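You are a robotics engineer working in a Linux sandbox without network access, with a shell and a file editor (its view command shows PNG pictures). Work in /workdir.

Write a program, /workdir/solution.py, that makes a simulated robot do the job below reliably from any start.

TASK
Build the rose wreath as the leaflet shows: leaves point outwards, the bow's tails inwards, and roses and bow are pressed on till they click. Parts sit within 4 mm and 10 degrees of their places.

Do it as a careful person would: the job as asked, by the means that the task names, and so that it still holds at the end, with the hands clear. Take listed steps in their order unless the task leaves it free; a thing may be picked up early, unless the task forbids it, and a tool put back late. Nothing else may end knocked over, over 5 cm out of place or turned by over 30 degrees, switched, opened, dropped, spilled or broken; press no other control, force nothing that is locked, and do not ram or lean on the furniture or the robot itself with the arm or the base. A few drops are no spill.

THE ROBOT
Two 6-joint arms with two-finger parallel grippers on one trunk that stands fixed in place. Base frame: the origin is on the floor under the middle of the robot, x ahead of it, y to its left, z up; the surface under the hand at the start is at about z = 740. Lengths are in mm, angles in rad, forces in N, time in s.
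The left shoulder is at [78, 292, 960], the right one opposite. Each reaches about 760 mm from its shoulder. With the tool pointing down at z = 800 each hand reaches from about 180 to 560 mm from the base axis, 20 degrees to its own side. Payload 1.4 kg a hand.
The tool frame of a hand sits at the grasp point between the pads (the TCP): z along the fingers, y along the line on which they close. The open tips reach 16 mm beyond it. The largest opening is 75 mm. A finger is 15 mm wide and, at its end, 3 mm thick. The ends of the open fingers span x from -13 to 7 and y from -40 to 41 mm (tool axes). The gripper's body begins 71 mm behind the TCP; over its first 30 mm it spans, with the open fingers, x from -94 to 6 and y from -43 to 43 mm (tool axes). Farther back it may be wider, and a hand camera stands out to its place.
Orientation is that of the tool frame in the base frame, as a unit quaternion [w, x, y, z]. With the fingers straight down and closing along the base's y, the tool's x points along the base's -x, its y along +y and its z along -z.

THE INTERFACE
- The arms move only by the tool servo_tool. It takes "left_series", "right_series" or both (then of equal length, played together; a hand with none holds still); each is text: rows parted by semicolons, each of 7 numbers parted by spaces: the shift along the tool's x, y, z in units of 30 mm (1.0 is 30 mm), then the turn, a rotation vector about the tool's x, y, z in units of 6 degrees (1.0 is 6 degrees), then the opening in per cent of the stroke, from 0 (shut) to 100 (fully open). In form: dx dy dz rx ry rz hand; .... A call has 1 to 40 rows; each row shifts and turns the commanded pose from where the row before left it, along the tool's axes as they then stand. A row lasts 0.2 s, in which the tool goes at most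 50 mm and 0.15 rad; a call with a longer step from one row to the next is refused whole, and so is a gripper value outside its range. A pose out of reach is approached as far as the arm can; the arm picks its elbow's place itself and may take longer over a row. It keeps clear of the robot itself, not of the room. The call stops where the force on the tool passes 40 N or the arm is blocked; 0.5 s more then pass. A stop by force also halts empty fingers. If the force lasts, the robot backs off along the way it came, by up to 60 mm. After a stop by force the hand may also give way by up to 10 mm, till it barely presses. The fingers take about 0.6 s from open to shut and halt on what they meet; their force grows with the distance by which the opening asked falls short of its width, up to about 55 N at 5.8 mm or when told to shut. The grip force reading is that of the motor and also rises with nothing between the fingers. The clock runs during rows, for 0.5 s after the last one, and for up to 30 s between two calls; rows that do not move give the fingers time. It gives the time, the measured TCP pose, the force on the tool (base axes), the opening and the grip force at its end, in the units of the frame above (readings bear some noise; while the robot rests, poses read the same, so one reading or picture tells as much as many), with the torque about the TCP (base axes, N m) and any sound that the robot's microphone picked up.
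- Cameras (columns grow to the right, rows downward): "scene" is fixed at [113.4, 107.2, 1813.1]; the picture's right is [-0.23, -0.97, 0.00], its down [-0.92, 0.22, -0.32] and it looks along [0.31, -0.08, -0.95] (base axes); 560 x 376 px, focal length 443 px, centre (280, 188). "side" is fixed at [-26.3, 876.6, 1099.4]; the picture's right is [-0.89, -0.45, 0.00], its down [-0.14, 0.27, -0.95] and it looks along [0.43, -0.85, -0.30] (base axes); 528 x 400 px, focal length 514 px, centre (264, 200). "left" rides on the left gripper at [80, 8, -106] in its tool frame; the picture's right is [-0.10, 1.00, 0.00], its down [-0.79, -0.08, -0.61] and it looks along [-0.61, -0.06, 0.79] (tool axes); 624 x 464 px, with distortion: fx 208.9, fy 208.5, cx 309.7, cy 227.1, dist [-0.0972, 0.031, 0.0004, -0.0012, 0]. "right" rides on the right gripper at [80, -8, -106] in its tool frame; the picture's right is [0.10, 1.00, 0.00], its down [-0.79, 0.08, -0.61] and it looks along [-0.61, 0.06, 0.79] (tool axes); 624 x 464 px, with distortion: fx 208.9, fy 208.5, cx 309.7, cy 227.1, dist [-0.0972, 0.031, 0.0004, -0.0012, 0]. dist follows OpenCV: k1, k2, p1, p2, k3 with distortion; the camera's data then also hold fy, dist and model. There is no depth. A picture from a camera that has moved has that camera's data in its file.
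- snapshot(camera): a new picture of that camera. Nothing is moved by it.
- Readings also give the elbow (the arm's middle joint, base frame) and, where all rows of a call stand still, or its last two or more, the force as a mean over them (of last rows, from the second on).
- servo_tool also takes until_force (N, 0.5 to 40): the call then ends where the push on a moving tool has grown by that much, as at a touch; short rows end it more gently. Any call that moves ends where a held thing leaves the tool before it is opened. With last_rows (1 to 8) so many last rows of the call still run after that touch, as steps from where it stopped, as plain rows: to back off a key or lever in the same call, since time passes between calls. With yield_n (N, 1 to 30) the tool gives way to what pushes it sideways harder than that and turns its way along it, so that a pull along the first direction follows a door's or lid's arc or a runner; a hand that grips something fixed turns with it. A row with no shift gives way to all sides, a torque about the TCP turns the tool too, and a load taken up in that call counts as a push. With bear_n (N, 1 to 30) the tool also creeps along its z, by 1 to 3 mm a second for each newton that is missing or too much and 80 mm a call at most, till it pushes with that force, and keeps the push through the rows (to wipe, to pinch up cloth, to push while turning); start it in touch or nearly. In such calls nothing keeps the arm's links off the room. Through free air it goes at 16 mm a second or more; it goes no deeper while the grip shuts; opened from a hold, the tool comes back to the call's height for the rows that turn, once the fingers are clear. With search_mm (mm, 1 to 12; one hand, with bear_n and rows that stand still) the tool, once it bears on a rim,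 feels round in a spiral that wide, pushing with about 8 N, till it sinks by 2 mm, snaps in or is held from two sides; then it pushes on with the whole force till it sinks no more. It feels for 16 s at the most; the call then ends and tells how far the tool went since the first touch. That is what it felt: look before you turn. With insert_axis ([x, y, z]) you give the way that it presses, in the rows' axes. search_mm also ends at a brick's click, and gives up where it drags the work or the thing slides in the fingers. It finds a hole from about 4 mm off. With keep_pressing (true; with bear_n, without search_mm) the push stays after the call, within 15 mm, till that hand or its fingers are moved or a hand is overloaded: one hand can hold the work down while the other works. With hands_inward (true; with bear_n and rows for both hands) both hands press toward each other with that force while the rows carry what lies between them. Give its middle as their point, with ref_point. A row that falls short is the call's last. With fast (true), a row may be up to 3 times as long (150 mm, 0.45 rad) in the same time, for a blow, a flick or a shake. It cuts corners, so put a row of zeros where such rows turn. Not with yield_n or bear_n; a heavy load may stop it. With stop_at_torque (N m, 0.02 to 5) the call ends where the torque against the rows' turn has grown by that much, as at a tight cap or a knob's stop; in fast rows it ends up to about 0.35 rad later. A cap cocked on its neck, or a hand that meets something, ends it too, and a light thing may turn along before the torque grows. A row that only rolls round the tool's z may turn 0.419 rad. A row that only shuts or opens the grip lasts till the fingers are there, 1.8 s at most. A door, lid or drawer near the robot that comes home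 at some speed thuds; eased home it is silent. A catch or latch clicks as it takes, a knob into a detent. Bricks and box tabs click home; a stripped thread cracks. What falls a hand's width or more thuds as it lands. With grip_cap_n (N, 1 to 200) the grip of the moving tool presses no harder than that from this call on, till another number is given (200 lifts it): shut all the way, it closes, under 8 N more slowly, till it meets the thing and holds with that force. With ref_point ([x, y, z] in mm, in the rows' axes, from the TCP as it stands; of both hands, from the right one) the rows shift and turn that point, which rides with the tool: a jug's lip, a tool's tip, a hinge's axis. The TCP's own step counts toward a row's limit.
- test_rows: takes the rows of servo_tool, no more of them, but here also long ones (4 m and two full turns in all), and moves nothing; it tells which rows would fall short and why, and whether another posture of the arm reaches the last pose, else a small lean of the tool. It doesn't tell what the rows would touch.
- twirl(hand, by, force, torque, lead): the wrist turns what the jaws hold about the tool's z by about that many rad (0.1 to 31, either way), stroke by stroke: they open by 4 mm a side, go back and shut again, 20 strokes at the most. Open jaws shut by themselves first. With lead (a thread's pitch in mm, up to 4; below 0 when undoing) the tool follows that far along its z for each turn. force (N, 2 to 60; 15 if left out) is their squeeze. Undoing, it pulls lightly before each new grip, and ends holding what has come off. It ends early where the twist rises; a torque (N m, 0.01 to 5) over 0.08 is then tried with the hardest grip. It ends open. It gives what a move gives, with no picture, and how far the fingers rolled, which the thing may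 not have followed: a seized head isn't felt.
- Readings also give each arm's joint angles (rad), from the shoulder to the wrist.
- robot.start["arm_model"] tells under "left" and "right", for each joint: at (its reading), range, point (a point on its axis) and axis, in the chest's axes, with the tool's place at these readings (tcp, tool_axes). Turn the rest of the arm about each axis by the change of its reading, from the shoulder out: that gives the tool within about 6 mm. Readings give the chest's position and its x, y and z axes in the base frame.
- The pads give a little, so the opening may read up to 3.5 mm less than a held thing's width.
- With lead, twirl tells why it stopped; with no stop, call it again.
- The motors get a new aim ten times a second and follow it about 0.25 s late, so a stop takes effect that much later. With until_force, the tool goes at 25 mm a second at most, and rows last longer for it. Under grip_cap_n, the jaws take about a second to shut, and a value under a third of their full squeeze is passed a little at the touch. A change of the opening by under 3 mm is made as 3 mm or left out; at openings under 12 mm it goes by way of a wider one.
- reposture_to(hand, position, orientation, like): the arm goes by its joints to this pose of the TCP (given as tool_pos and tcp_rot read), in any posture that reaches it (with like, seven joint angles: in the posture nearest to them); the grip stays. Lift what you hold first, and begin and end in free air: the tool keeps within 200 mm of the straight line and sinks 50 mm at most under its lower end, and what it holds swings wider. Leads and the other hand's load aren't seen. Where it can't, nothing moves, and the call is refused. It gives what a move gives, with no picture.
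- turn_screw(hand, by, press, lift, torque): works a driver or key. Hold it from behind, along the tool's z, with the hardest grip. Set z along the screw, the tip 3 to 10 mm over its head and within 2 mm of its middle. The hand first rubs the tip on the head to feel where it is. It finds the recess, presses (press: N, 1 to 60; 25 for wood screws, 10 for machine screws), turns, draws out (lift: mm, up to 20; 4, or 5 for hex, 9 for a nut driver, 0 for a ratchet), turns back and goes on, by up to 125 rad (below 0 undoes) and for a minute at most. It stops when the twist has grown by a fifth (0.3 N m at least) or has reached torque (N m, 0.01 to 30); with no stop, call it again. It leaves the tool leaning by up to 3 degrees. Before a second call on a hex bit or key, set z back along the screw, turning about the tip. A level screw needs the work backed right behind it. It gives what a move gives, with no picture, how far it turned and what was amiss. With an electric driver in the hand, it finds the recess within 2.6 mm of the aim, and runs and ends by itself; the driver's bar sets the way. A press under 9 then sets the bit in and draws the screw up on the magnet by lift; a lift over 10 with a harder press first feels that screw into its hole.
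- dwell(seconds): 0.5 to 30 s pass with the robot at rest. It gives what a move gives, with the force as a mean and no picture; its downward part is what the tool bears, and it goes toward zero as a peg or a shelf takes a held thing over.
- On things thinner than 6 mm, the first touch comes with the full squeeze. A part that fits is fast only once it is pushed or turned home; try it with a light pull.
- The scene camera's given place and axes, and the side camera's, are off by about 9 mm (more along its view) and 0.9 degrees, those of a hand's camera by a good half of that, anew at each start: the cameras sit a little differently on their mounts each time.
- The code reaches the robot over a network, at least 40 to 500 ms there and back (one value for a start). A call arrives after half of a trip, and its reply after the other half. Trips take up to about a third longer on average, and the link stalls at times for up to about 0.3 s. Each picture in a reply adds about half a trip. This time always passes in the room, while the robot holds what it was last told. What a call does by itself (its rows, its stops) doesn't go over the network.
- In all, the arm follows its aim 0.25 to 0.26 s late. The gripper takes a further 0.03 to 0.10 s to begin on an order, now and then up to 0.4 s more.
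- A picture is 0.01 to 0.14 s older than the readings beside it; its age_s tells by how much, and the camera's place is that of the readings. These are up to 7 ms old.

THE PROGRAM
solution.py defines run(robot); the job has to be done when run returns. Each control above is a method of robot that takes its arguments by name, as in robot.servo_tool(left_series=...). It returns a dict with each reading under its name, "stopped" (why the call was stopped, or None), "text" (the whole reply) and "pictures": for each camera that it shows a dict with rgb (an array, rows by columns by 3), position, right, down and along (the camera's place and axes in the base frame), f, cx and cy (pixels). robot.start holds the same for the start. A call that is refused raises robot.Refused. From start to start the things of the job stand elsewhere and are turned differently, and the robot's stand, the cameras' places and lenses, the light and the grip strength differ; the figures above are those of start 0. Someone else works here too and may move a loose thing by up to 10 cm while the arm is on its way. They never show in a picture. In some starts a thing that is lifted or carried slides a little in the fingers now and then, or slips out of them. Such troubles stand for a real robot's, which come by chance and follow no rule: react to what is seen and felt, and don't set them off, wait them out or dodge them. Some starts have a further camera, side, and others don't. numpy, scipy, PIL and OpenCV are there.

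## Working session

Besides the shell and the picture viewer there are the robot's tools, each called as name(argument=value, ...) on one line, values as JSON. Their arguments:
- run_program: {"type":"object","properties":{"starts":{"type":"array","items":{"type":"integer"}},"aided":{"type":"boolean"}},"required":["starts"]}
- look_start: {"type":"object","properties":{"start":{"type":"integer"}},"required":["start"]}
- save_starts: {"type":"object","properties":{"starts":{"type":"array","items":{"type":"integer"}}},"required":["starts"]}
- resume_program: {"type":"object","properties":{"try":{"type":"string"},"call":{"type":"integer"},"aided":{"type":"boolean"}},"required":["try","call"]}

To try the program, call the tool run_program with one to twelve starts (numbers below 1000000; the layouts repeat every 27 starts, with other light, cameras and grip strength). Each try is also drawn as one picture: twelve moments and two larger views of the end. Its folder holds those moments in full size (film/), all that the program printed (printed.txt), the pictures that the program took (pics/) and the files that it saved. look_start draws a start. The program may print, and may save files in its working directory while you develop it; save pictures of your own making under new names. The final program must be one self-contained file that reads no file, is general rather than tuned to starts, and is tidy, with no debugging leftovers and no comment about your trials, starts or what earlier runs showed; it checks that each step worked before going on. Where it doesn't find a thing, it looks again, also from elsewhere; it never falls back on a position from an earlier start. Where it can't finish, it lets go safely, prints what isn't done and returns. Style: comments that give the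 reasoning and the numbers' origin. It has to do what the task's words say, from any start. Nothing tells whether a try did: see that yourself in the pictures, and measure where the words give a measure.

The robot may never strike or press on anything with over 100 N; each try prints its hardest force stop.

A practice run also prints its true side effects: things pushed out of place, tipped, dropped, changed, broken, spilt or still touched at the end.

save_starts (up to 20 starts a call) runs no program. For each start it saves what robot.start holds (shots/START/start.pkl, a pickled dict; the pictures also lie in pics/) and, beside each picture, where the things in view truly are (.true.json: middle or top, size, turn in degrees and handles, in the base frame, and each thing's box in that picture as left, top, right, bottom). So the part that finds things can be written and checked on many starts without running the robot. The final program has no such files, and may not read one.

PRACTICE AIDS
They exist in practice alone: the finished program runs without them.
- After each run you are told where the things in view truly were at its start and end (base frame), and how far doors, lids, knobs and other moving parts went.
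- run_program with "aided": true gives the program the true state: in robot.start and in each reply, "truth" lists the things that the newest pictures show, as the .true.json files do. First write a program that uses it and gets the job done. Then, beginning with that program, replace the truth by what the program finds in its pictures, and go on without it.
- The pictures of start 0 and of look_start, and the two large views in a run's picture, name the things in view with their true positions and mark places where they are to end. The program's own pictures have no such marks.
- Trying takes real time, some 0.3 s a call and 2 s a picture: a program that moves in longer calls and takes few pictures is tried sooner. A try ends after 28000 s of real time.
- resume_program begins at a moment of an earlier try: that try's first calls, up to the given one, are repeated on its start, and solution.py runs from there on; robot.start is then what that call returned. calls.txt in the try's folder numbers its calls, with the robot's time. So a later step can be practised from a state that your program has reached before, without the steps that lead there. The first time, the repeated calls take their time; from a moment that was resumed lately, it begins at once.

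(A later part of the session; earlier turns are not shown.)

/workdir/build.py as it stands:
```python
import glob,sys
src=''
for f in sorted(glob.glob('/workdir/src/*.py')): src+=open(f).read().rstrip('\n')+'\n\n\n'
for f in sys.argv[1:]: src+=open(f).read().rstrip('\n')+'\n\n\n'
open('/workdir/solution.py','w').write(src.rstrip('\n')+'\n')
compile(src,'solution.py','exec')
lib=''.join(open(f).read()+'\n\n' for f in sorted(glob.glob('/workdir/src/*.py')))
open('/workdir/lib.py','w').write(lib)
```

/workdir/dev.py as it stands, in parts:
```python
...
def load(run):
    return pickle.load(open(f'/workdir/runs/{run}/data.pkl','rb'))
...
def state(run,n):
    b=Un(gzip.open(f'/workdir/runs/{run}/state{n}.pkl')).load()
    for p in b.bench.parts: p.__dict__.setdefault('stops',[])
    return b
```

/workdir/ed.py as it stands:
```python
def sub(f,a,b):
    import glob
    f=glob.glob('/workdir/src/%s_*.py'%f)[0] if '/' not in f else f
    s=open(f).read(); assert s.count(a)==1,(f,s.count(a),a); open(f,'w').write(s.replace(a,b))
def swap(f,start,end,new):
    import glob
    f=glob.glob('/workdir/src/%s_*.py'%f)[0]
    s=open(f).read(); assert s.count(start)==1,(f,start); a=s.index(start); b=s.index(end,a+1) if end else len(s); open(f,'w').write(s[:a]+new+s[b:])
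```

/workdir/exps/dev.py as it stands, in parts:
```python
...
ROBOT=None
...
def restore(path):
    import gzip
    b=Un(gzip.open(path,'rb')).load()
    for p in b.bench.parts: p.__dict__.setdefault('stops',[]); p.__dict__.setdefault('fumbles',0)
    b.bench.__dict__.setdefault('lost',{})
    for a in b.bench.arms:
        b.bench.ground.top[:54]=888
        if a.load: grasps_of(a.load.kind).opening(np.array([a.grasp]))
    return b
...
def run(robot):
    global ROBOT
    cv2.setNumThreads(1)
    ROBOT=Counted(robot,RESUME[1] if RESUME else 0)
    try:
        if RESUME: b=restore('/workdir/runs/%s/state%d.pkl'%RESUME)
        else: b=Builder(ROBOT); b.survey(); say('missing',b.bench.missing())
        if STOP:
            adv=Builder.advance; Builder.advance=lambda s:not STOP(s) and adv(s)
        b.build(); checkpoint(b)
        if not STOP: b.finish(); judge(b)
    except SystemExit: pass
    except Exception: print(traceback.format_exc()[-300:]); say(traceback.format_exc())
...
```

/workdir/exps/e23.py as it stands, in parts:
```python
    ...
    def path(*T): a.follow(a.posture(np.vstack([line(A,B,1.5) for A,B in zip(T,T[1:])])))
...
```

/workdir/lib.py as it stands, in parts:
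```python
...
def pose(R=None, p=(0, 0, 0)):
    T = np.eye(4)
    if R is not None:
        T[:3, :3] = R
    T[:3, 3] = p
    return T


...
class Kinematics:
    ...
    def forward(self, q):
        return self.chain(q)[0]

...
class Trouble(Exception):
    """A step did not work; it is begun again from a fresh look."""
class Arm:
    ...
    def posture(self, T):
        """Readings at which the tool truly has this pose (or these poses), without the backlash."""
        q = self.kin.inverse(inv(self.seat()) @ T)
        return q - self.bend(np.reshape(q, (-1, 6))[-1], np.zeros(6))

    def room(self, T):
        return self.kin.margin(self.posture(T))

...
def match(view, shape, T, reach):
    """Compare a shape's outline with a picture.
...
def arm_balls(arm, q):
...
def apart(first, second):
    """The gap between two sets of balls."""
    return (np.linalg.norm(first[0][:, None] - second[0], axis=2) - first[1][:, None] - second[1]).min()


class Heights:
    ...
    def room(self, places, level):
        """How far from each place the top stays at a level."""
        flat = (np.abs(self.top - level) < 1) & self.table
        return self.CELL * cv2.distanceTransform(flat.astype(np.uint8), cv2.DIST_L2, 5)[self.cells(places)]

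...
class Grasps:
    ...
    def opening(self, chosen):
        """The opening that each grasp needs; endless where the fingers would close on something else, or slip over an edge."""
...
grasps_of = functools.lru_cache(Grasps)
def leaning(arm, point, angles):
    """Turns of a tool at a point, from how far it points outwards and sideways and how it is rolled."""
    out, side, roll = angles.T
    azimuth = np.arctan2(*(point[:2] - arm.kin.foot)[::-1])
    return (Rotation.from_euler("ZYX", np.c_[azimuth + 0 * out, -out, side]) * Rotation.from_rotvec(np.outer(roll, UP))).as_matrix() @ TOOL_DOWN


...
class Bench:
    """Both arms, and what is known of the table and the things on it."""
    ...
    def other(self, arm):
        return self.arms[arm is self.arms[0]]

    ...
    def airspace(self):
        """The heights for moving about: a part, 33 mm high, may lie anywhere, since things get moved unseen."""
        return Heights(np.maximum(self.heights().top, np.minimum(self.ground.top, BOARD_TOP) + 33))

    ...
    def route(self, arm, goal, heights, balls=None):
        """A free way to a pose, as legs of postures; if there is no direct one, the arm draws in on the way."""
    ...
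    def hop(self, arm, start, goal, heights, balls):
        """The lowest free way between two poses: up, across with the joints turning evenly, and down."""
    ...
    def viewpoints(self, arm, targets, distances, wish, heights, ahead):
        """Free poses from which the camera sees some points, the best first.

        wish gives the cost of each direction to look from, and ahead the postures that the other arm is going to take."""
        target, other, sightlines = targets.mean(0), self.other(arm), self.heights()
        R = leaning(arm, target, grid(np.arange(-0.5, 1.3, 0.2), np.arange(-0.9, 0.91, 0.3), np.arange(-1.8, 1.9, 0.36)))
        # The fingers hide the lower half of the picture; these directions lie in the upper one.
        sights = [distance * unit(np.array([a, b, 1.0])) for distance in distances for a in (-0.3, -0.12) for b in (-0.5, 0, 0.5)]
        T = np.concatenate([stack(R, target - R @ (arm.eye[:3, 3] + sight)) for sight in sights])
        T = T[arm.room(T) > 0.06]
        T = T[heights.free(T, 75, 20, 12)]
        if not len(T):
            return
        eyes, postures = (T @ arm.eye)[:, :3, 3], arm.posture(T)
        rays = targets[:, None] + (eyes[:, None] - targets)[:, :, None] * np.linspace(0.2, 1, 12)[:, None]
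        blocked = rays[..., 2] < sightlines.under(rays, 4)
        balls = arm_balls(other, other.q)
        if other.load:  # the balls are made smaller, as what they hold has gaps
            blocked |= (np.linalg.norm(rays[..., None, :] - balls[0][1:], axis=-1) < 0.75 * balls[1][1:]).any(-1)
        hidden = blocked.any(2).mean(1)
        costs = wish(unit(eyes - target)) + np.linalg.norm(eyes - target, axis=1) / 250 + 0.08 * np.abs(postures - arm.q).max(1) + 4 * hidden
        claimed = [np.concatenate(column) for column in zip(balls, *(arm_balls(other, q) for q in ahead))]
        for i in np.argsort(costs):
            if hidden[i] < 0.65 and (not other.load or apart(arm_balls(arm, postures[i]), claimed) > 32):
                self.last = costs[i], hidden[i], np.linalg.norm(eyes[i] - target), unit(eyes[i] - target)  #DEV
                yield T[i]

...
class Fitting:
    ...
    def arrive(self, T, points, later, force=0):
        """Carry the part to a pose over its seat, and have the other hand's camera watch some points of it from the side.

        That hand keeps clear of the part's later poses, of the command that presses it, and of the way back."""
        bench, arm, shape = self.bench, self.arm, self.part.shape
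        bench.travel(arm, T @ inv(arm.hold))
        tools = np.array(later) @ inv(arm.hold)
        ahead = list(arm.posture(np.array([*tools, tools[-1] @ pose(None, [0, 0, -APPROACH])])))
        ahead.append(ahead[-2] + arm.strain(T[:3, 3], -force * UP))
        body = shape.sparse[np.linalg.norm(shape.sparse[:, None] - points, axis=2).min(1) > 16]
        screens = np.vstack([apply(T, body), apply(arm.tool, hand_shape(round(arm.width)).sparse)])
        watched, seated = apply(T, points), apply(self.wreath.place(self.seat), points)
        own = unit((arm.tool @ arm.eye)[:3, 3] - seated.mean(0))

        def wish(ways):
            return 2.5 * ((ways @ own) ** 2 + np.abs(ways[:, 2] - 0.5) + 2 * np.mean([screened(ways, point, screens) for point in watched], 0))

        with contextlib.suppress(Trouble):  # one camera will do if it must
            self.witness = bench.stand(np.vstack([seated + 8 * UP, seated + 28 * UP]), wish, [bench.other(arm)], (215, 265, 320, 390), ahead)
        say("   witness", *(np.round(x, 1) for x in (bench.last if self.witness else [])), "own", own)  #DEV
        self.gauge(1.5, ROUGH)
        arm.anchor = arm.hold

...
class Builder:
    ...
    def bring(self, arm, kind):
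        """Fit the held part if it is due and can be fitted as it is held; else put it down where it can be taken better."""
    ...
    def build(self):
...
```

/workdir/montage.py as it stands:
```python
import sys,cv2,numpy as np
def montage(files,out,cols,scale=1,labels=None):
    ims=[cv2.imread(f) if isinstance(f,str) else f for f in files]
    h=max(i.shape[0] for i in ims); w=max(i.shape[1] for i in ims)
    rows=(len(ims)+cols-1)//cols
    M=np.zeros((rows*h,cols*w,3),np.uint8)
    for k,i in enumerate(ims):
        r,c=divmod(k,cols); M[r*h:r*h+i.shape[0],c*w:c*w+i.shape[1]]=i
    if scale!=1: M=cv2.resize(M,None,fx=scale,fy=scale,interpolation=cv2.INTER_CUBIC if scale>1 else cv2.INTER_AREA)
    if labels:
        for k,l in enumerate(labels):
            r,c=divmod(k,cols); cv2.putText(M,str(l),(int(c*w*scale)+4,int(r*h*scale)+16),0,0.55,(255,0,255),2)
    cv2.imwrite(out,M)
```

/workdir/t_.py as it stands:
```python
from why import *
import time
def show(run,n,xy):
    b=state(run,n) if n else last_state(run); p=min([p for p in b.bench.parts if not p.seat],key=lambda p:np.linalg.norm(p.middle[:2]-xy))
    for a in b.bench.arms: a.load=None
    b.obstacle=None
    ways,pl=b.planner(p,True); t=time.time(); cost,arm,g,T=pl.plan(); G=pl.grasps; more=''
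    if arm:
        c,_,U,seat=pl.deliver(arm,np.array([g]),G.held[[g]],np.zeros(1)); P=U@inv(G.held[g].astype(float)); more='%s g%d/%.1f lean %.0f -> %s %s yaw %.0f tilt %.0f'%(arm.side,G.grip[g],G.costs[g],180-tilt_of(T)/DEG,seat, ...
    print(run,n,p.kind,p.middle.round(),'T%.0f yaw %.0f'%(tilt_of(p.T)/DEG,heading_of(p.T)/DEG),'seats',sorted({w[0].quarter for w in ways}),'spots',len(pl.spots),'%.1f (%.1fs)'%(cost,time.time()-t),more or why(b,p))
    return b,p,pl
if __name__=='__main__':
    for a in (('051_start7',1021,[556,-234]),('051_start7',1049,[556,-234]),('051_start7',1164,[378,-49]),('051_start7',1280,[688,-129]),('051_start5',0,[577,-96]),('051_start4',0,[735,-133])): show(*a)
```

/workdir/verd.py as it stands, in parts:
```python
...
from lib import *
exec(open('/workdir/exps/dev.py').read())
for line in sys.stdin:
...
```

```bash
cd /workdir && export OMP_NUM_THREADS=1 && sed -i "s/    for p in b.bench.parts: p.__dict__.setdefault('stops',\[\])/    for p in b.bench.parts: p.__dict__.setdefault('stops',[]); p.__dict__.setdefault('fumbles',0)\n    b.bench.__dict__.setdefault('lost',{})/" dev.py && cat > tmp/wit.py <<'EOF'
from t_ import *
import glob,re,lib
def setq(arm,q): arm.q=q; arm.read=arm.command=arm.kin.forward(q)
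class Done(Exception): pass
def travel(self,arm,goal): setq(arm,arm.posture(goal))
Bench.travel=travel
real=Bench.stand
def stand(self,targets,wish,arms,distances=(165,215,290),ahead=()):
    w=arms[0]; o=self.other(w); out=[]
    for ah in ((),ahead):
        setq(w,w.posture(w.parking)); t=time.time()
        try:
            real(self,targets,wish,arms,distances,ah); B=arm_balls(w,w.q)
            out.append('cost %.1f hid %.1f d %.0f gap %4.0f (%.1fs)'%(*self.last[:3],min(apart(B,arm_balls(o,q)) for q in ahead),time.time()-t))
        except Trouble: out.append('NONE')
    print(TAG,o.load.kind,o.side[0],' | '.join(out),flush=True); raise Done
Bench.stand=stand
for run in sys.argv[1:]:
    for l in open(f'runs/{run}/log.txt'):
        m=re.match(r' *(\d+) +BRING .* seat \((\d), (-?\d)',l)
        if m:
            b=state(run,int(m[1])); arm=[a for a in b.bench.arms if a.load][0]; TAG='%s %s q%s'%(run,m[1],m[2])
            if arm.load.kind=='looped': continue
            grasps_of(arm.load.kind).opening(np.array([arm.grasp]))
            try: b.bring(arm,arm.load.kind)
            except Done: pass
EOF
cat > r.sh <<'EOF'
#!/bin/bash
export OMP_NUM_THREADS=1; f=$1; shift
python3 -c "import sys; sys.path.insert(0,'.'); sys.argv=sys.argv[:1]+'$*'.split(); exec(open('$f').read())"
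EOF
chmod +x r.sh; nproc; (./r.sh tmp/wit.py 057_start43 057_start27 > tmp/o1 2>&1 & ./r.sh tmp/wit.py 057_start44 057_start31 > tmp/o2 2>&1; wait); cat tmp/o1 tmp/o2 | cut -c1-150 | grep -v " bow " | head -70
```

```text
1
057_start43 186 q1 plain l cost 1.3 hid 0.0 d 265 gap   46 (0.6s) | cost 1.3 hid 0.0 d 265 gap   46 (0.5s)
057_start43 232 q3 plain l cost 1.8 hid 0.0 d 390 gap   31 (0.7s) | cost 1.8 hid 0.0 d 390 gap   43 (0.7s)
057_start43 294 q2 plain l cost 1.3 hid 0.0 d 265 gap   44 (0.7s) | cost 1.3 hid 0.0 d 265 gap   44 (0.7s)
057_start43 370 q2 leaf r cost 1.3 hid 0.0 d 265 gap    8 (0.8s) | cost 1.5 hid 0.0 d 320 gap   54 (0.7s)
057_start43 425 q3 leaf r cost 1.4 hid 0.0 d 265 gap  -30 (0.6s) | cost 1.9 hid 0.0 d 320 gap   34 (0.6s)
057_start43 473 q0 leaf l cost 1.4 hid 0.0 d 265 gap  -16 (0.5s) | cost 1.6 hid 0.0 d 320 gap   34 (0.6s)
057_start43 521 q0 leaf r cost 1.2 hid 0.0 d 265 gap  -12 (0.6s) | cost 1.6 hid 0.0 d 320 gap   45 (0.6s)
057_start43 541 q0 leaf r cost 1.2 hid 0.0 d 265 gap  -13 (0.6s) | cost 1.6 hid 0.0 d 320 gap   44 (0.8s)
057_start43 597 q1 leaf l cost 1.4 hid 0.0 d 320 gap   40 (0.6s) | cost 1.4 hid 0.0 d 320 gap   40 (0.6s)
057_start43 765 q0 leaf r cost 1.3 hid 0.0 d 265 gap   31 (0.7s) | cost 1.4 hid 0.0 d 265 gap   36 (0.6s)
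057_start43 1020 q0 leaf l cost 1.2 hid 0.0 d 265 gap   17 (0.6s) | cost 1.3 hid 0.0 d 265 gap   40 (0.7s)
057_start43 1065 q3 orange r cost 2.4 hid 0.0 d 265 gap   14 (0.3s) | cost 2.5 hid 0.0 d 320 gap   70 (0.3s)
057_start43 1123 q2 orange r cost 2.2 hid 0.0 d 265 gap   58 (0.3s) | cost 2.2 hid 0.0 d 265 gap   58 (0.3s)
057_start43 1181 q1 orange r cost 2.0 hid 0.0 d 265 gap   54 (0.3s) | cost 2.0 hid 0.0 d 265 gap   54 (0.3s)
057_start43 1247 q1 white r cost 2.1 hid 0.0 d 265 gap   36 (0.3s) | cost 2.1 hid 0.0 d 265 gap   36 (0.3s)
057_start43 1296 q3 white r cost 2.1 hid 0.0 d 320 gap   56 (0.3s) | cost 2.1 hid 0.0 d 320 gap   56 (0.3s)
057_start43 1407 q2 white r cost 1.9 hid 0.0 d 265 gap   37 (0.4s) | cost 1.9 hid 0.0 d 265 gap   37 (0.3s)
057_start27 114 q3 plain l cost 1.7 hid 0.0 d 265 gap   27 (0.5s) | cost 1.7 hid 0.0 d 390 gap   35 (0.5s)
057_start27 162 q1 plain l cost 1.4 hid 0.0 d 265 gap   39 (0.4s) | cost 1.4 hid 0.0 d 265 gap   39 (0.4s)
057_start27 225 q2 plain l cost 4.7 hid 0.0 d 390 gap   30 (0.6s) | cost 5.0 hid 0.0 d 390 gap   40 (0.8s)
057_start27 332 q3 leaf l cost 1.3 hid 0.0 d 265 gap   -6 (0.7s) | cost 1.4 hid 0.0 d 320 gap   56 (0.8s)
057_start27 403 q2 leaf r cost 1.3 hid 0.0 d 265 gap  -39 (0.6s) | cost 1.5 hid 0.0 d 320 gap   57 (0.7s)
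057_start27 467 q0 leaf r cost 1.2 hid 0.0 d 265 gap  -39 (0.8s) | cost 1.7 hid 0.0 d 390 gap   47 (0.7s)
057_start27 517 q1 leaf l cost 1.8 hid 0.0 d 320 gap   14 (0.5s) | cost 2.0 hid 0.0 d 390 gap   62 (0.7s)
057_start27 569 q0 leaf l cost 1.4 hid 0.0 d 320 gap  -20 (0.5s) | cost 1.6 hid 0.0 d 320 gap   40 (0.5s)
057_start27 629 q2 orange r cost 1.9 hid 0.0 d 265 gap   31 (0.5s) | cost 2.1 hid 0.0 d 320 gap   71 (0.5s)
057_start27 680 q3 orange r cost 2.0 hid 0.0 d 265 gap   34 (0.5s) | cost 2.0 hid 0.0 d 265 gap   34 (0.5s)
057_start27 722 q1 orange l cost 2.2 hid 0.0 d 320 gap   39 (0.4s) | cost 2.2 hid 0.0 d 320 gap   39 (0.4s)
057_start27 788 q2 white r cost 2.2 hid 0.0 d 265 gap   47 (0.5s) | cost 2.2 hid 0.0 d 265 gap   47 (0.5s)
057_start27 837 q3 white r cost 1.9 hid 0.0 d 265 gap   27 (0.5s) | cost 2.0 hid 0.0 d 320 gap   40 (0.5s)
057_start27 883 q1 white l cost 2.0 hid 0.0 d 320 gap   22 (0.4s) | cost 2.2 hid 0.0 d 320 gap   41 (0.4s)
057_start44 171 q3 plain l cost 2.1 hid 0.0 d 390 gap   47 (0.6s) | cost 2.1 hid 0.0 d 390 gap   47 (0.5s)
057_start44 230 q1 plain l cost 1.2 hid 0.0 d 215 gap   33 (0.5s) | cost 1.2 hid 0.0 d 215 gap   33 (0.5s)
057_start44 286 q2 plain l cost 1.5 hid 0.0 d 320 gap   39 (0.7s) | cost 1.5 hid 0.0 d 320 gap   39 (0.7s)
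057_start44 382 q2 leaf l cost 1.3 hid 0.0 d 265 gap  -15 (0.5s) | cost 1.5 hid 0.0 d 320 gap   37 (0.7s)
057_start44 493 q3 leaf r cost 1.3 hid 0.0 d 265 gap   -8 (0.7s) | cost 1.5 hid 0.0 d 320 gap   50 (0.7s)
057_start44 554 q0 leaf l cost 1.4 hid 0.0 d 320 gap  -39 (0.8s) | cost 1.8 hid 0.0 d 320 gap   38 (0.7s)
057_start44 580 q0 leaf l cost 1.2 hid 0.0 d 265 gap   -3 (0.7s) | cost 1.4 hid 0.0 d 320 gap   34 (0.9s)
057_start44 619 q0 leaf l cost 1.3 hid 0.0 d 265 gap    6 (0.6s) | cost 1.5 hid 0.0 d 320 gap   52 (0.9s)
057_start44 625 q0 leaf l cost 1.3 hid 0.0 d 265 gap    6 (0.6s) | cost 1.5 hid 0.0 d 320 gap   36 (0.6s)
057_start44 655 q0 leaf l cost 1.7 hid 0.0 d 320 gap  -15 (0.4s) | cost 1.8 hid 0.0 d 320 gap   51 (0.4s)
057_start44 663 q0 leaf l cost 1.7 hid 0.0 d 320 gap  -15 (0.6s) | cost 1.7 hid 0.0 d 320 gap   43 (0.4s)
057_start44 700 q0 leaf l cost 1.8 hid 0.0 d 390 gap   30 (0.5s) | cost 1.8 hid 0.0 d 320 gap   41 (0.5s)
057_start44 706 q0 leaf l cost 1.8 hid 0.0 d 390 gap   30 (0.6s) | cost 1.8 hid 0.0 d 320 gap   41 (0.7s)
057_start44 740 q0 leaf l cost 1.3 hid 0.0 d 265 gap    1 (0.6s) | cost 1.3 hid 0.0 d 265 gap   34 (0.5s)
057_start44 748 q0 leaf l cost 1.2 hid 0.0 d 265 gap    1 (0.5s) | cost 1.3 hid 0.0 d 265 gap   34 (0.5s)
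057_start44 783 q0 leaf l cost 1.3 hid 0.0 d 265 gap    6 (0.4s) | cost 1.4 hid 0.0 d 265 gap   32 (0.4s)
057_start44 789 q0 leaf l cost 1.3 hid 0.0 d 265 gap    6 (0.5s) | cost 1.4 hid 0.0 d 265 gap   32 (0.4s)
057_start44 821 q0 leaf l cost 1.3 hid 0.0 d 265 gap    6 (0.4s) | cost 1.5 hid 0.0 d 320 gap   51 (0.4s)
057_start44 827 q0 leaf l cost 1.3 hid 0.0 d 265 gap    6 (0.4s) | cost 1.5 hid 0.0 d 320 gap   51 (0.5s)
057_start44 858 q0 leaf l cost 1.2 hid 0.0 d 265 gap   -2 (0.4s) | cost 1.5 hid 0.0 d 320 gap   44 (0.4s)
057_start44 866 q0 leaf l cost 1.2 hid 0.0 d 265 gap   -2 (0.5s) | cost 1.4 hid 0.0 d 320 gap   44 (0.6s)
057_start44 902 q0 leaf l cost 1.7 hid 0.0 d 320 gap   44 (0.5s) | cost 1.7 hid 0.0 d 320 gap   44 (0.5s)
057_start44 910 q0 leaf l cost 1.7 hid 0.0 d 320 gap   50 (0.5s) | cost 1.7 hid 0.0 d 320 gap   50 (0.6s)
057_start44 1090 q0 leaf l cost 1.3 hid 0.0 d 265 gap    5 (0.4s) | cost 1.5 hid 0.0 d 320 gap   51 (0.4s)
057_start44 1096 q0 leaf l cost 1.3 hid 0.0 d 265 gap    5 (0.4s) | cost 1.5 hid 0.0 d 320 gap   51 (0.4s)
057_start44 1124 q0 leaf l cost 1.3 hid 0.0 d 265 gap    6 (0.5s) | cost 1.5 hid 0.0 d 320 gap   51 (0.6s)
057_start44 1130 q0 leaf l cost 1.3 hid 0.0 d 265 gap    6 (0.5s) | cost 1.5 hid 0.0 d 320 gap   51 (0.6s)
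057_start44 1164 q0 leaf l cost 1.6 hid 0.0 d 320 gap    1 (0.7s) | cost 1.8 hid 0.0 d 320 gap   52 (0.6s)
057_start44 1172 q0 leaf l cost 1.6 hid 0.0 d 320 gap    1 (0.6s) | cost 1.7 hid 0.0 d 320 gap   41 (0.7s)
057_start44 1218 q0 leaf l cost 1.7 hid 0.0 d 320 gap   46 (0.5s) | cost 1.7 hid 0.0 d 320 gap   46 (0.5s)
057_start44 1224 q0 leaf l cost 1.7 hid 0.0 d 320 gap   46 (0.5s) | cost 1.7 hid 0.0 d 320 gap   46 (0.5s)
057_start44 1257 q0 leaf l cost 1.5 hid 0.0 d 320 gap  -24 (0.6s) | cost 1.8 hid 0.0 d 390 gap   40 (0.6s)
057_start44 1263 q0 leaf l cost 1.5 hid 0.0 d 320 gap  -24 (0.6s) | cost 1.7 hid 0.0 d 320 gap   33 (0.5s)
057_start44 1295 q0 leaf l cost 1.7 hid 0.0 d 320 gap   45 (0.4s) | cost 1.7 hid 0.0 d 320 gap   45 (0.4s)
057_start44 1303 q0 leaf l cost 1.5 hid 0.0 d 320 gap   29 (0.4s) | cost 1.7 hid 0.0 d 320 gap   50 (0.4s)
057_start44 1345 q0 leaf l cost 1.5 hid 0.0 d 320 gap  -25 (0.6s) | cost 1.8 hid 0.0 d 390 gap   40 (0.6s)
057_start44 1364 q0 leaf l cost 1.5 hid 0.0 d 320 gap  -21 (0.6s) | cost 1.7 hid 0.0 d 320 gap   41 (0.6s)
057_start44 1398 q0 leaf l cost 1.3 hid 0.0 d 265 gap    6 (0.4s) | cost 1.5 hid 0.0 d 320 gap   51 (0.5s)
057_start44 1404 q0 leaf l cost 1.3 hid 0.0 d 265 gap    6 (0.5s) | cost 1.5 hid 0.0 d 320 gap   51 (0.6s)
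```

```bash
cd /workdir && export OMP_NUM_THREADS=1 && cat > tmp/e.py <<'EOF'
from ed import *
sub('h','claimed) > 32)','claimed) > 28)')
sub('j','(215, 265, 320, 390), ahead)','(215, 255, 290, 330, 390), ahead)')
EOF
python3 -c "import sys; sys.path.insert(0,'.'); exec(open('tmp/e.py').read())" && python3 build.py exps/dev.py exps/x.py; cat > tmp/t.py <<'EOF'
from t_ import *
for n in (553,502,377):
    b=state('057_start51',n); L,R=b.bench.arms; t=time.time(); legs=b.bench.route(R,R.parking,b.bench.airspace(),arm_balls(L,L.q)); print(n,legs and [R.kin.forward(l[-1])[:3,3].round() for l in legs],time.time()-t)
# all ways from the parking place to places over the boards
b=state('057_start51',377); L,R=b.bench.arms; H=b.bench.airspace()
R.q=R.posture(R.parking)
for x in (300,400,500,600):
    row=''
    for y in (-380,-300,-200,-100,0,100):
        T=pose(leaning(R,np.array([x,y,0.]),np.array([[0.4,0,0]]))[0],[x,y,810]); row+=' '+('-' if R.room(T)<0 else 'd' if b.bench.hop(R,R.tool,T,H,None) else 'h' if b.bench.route(R,T,H) else 'X')
    print(x,row)
EOF
./r.sh tmp/t.py
```

```text
553 [array([ 286., -301.,  932.]), array([ 286., -301.,  957.]), array([ 198., -516.,  959.]), array([ 198., -516.,  934.])] 0.7266066074371338
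502 [array([ 286., -300.,  932.]), array([ 286., -300.,  957.]), array([ 198., -516.,  959.]), array([ 198., -516.,  934.])] 0.2874171733856201
377 [array([ 286., -300.,  932.]), array([ 286., -300.,  957.]), array([ 199., -516.,  959.]), array([ 198., -516.,  934.])] 0.33451271057128906
300  d d d h h h
400  h h h h h h
500  h h h h h -
600  h h h - - -
```

```bash
cd /workdir && for r in runs/05[67]_*; do case $r in *start43|*start44|*start51) continue;; esac; grep -h SETBACK $r/log.txt; done | sed 's/^ *[0-9]* SETBACK //; s/row [0-9]*/row N/; s/left\|right/X/g' | cut -c1-100 | sort | uniq -c | sort -rn; for r in runs/057_*; do echo -n "$r $(grep -c SETBACK $r/log.txt) $(tail -3 $r/log.txt | grep cpu | tail -1); "; echo; done
```

```text
     24 the leaf may have been moved
     11 the X arm fell short
     10 no leaf is found
      6 the leaf is not where it was
      5 no grasp for the plain arc
      4 the leaf was not gripped well
      4 stopped in row N (X hand): the held thing X the tool; the commanded pose is now the measured one
      4 no grasp for the leaf
      2 the plain arc is not where it was
      1 the white rose does not click on
      1 the plain arc does not sit in its place
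      1 the looped arc may have been moved
      1 the looped arc is not where it was
      1 no free way for the X arm
runs/057_start27 1 1001 --- cpu 167 real 1389 mem 441; 
runs/057_start28 7 1248 --- cpu 205 real 1523 mem 556; 
runs/057_start30 0 1056 --- cpu 151 real 1319 mem 470; 
runs/057_start31 4 1355 --- cpu 221 real 1697 mem 571; 
runs/057_start36 2 1078 --- cpu 161 real 1370 mem 465; 
runs/057_start37 2 1301 --- cpu 195 real 1747 mem 466; 
runs/057_start40 0 1093 --- cpu 174 real 1384 mem 557; 
runs/057_start42 15  877 --- cpu 189 real 1324 mem 443; 
runs/057_start43 24 4370 --- cpu 613 real 4416 mem 460; 
runs/057_start44 39 1486 --- cpu 301 real 2054 mem 455; 
runs/057_start48 8 1405 --- cpu 240 real 1899 mem 432; 
runs/057_start51 19  836 --- cpu 172 real 1197 mem 468; 
```

```bash
cd /workdir && cat > exps/x.py <<'EOF'
_cp=checkpoint
def checkpoint(b):
    _cp(b)
    if ROBOT.n>2400: print('cut off'); raise Trouble('dev limit')
EOF
python3 - <<'EOF'
s=open('/workdir/exps/dev.py').read()
s=s.replace("        b.build(); checkpoint(b)\n","        with contextlib.suppress(Trouble): b.build(); checkpoint(b)\n")
open('/workdir/exps/dev.py','w').write(s)
EOF
python3 build.py exps/dev.py exps/x.py && rm -rf src_058 && cp -r src src_058
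```

```text
(no output)
```

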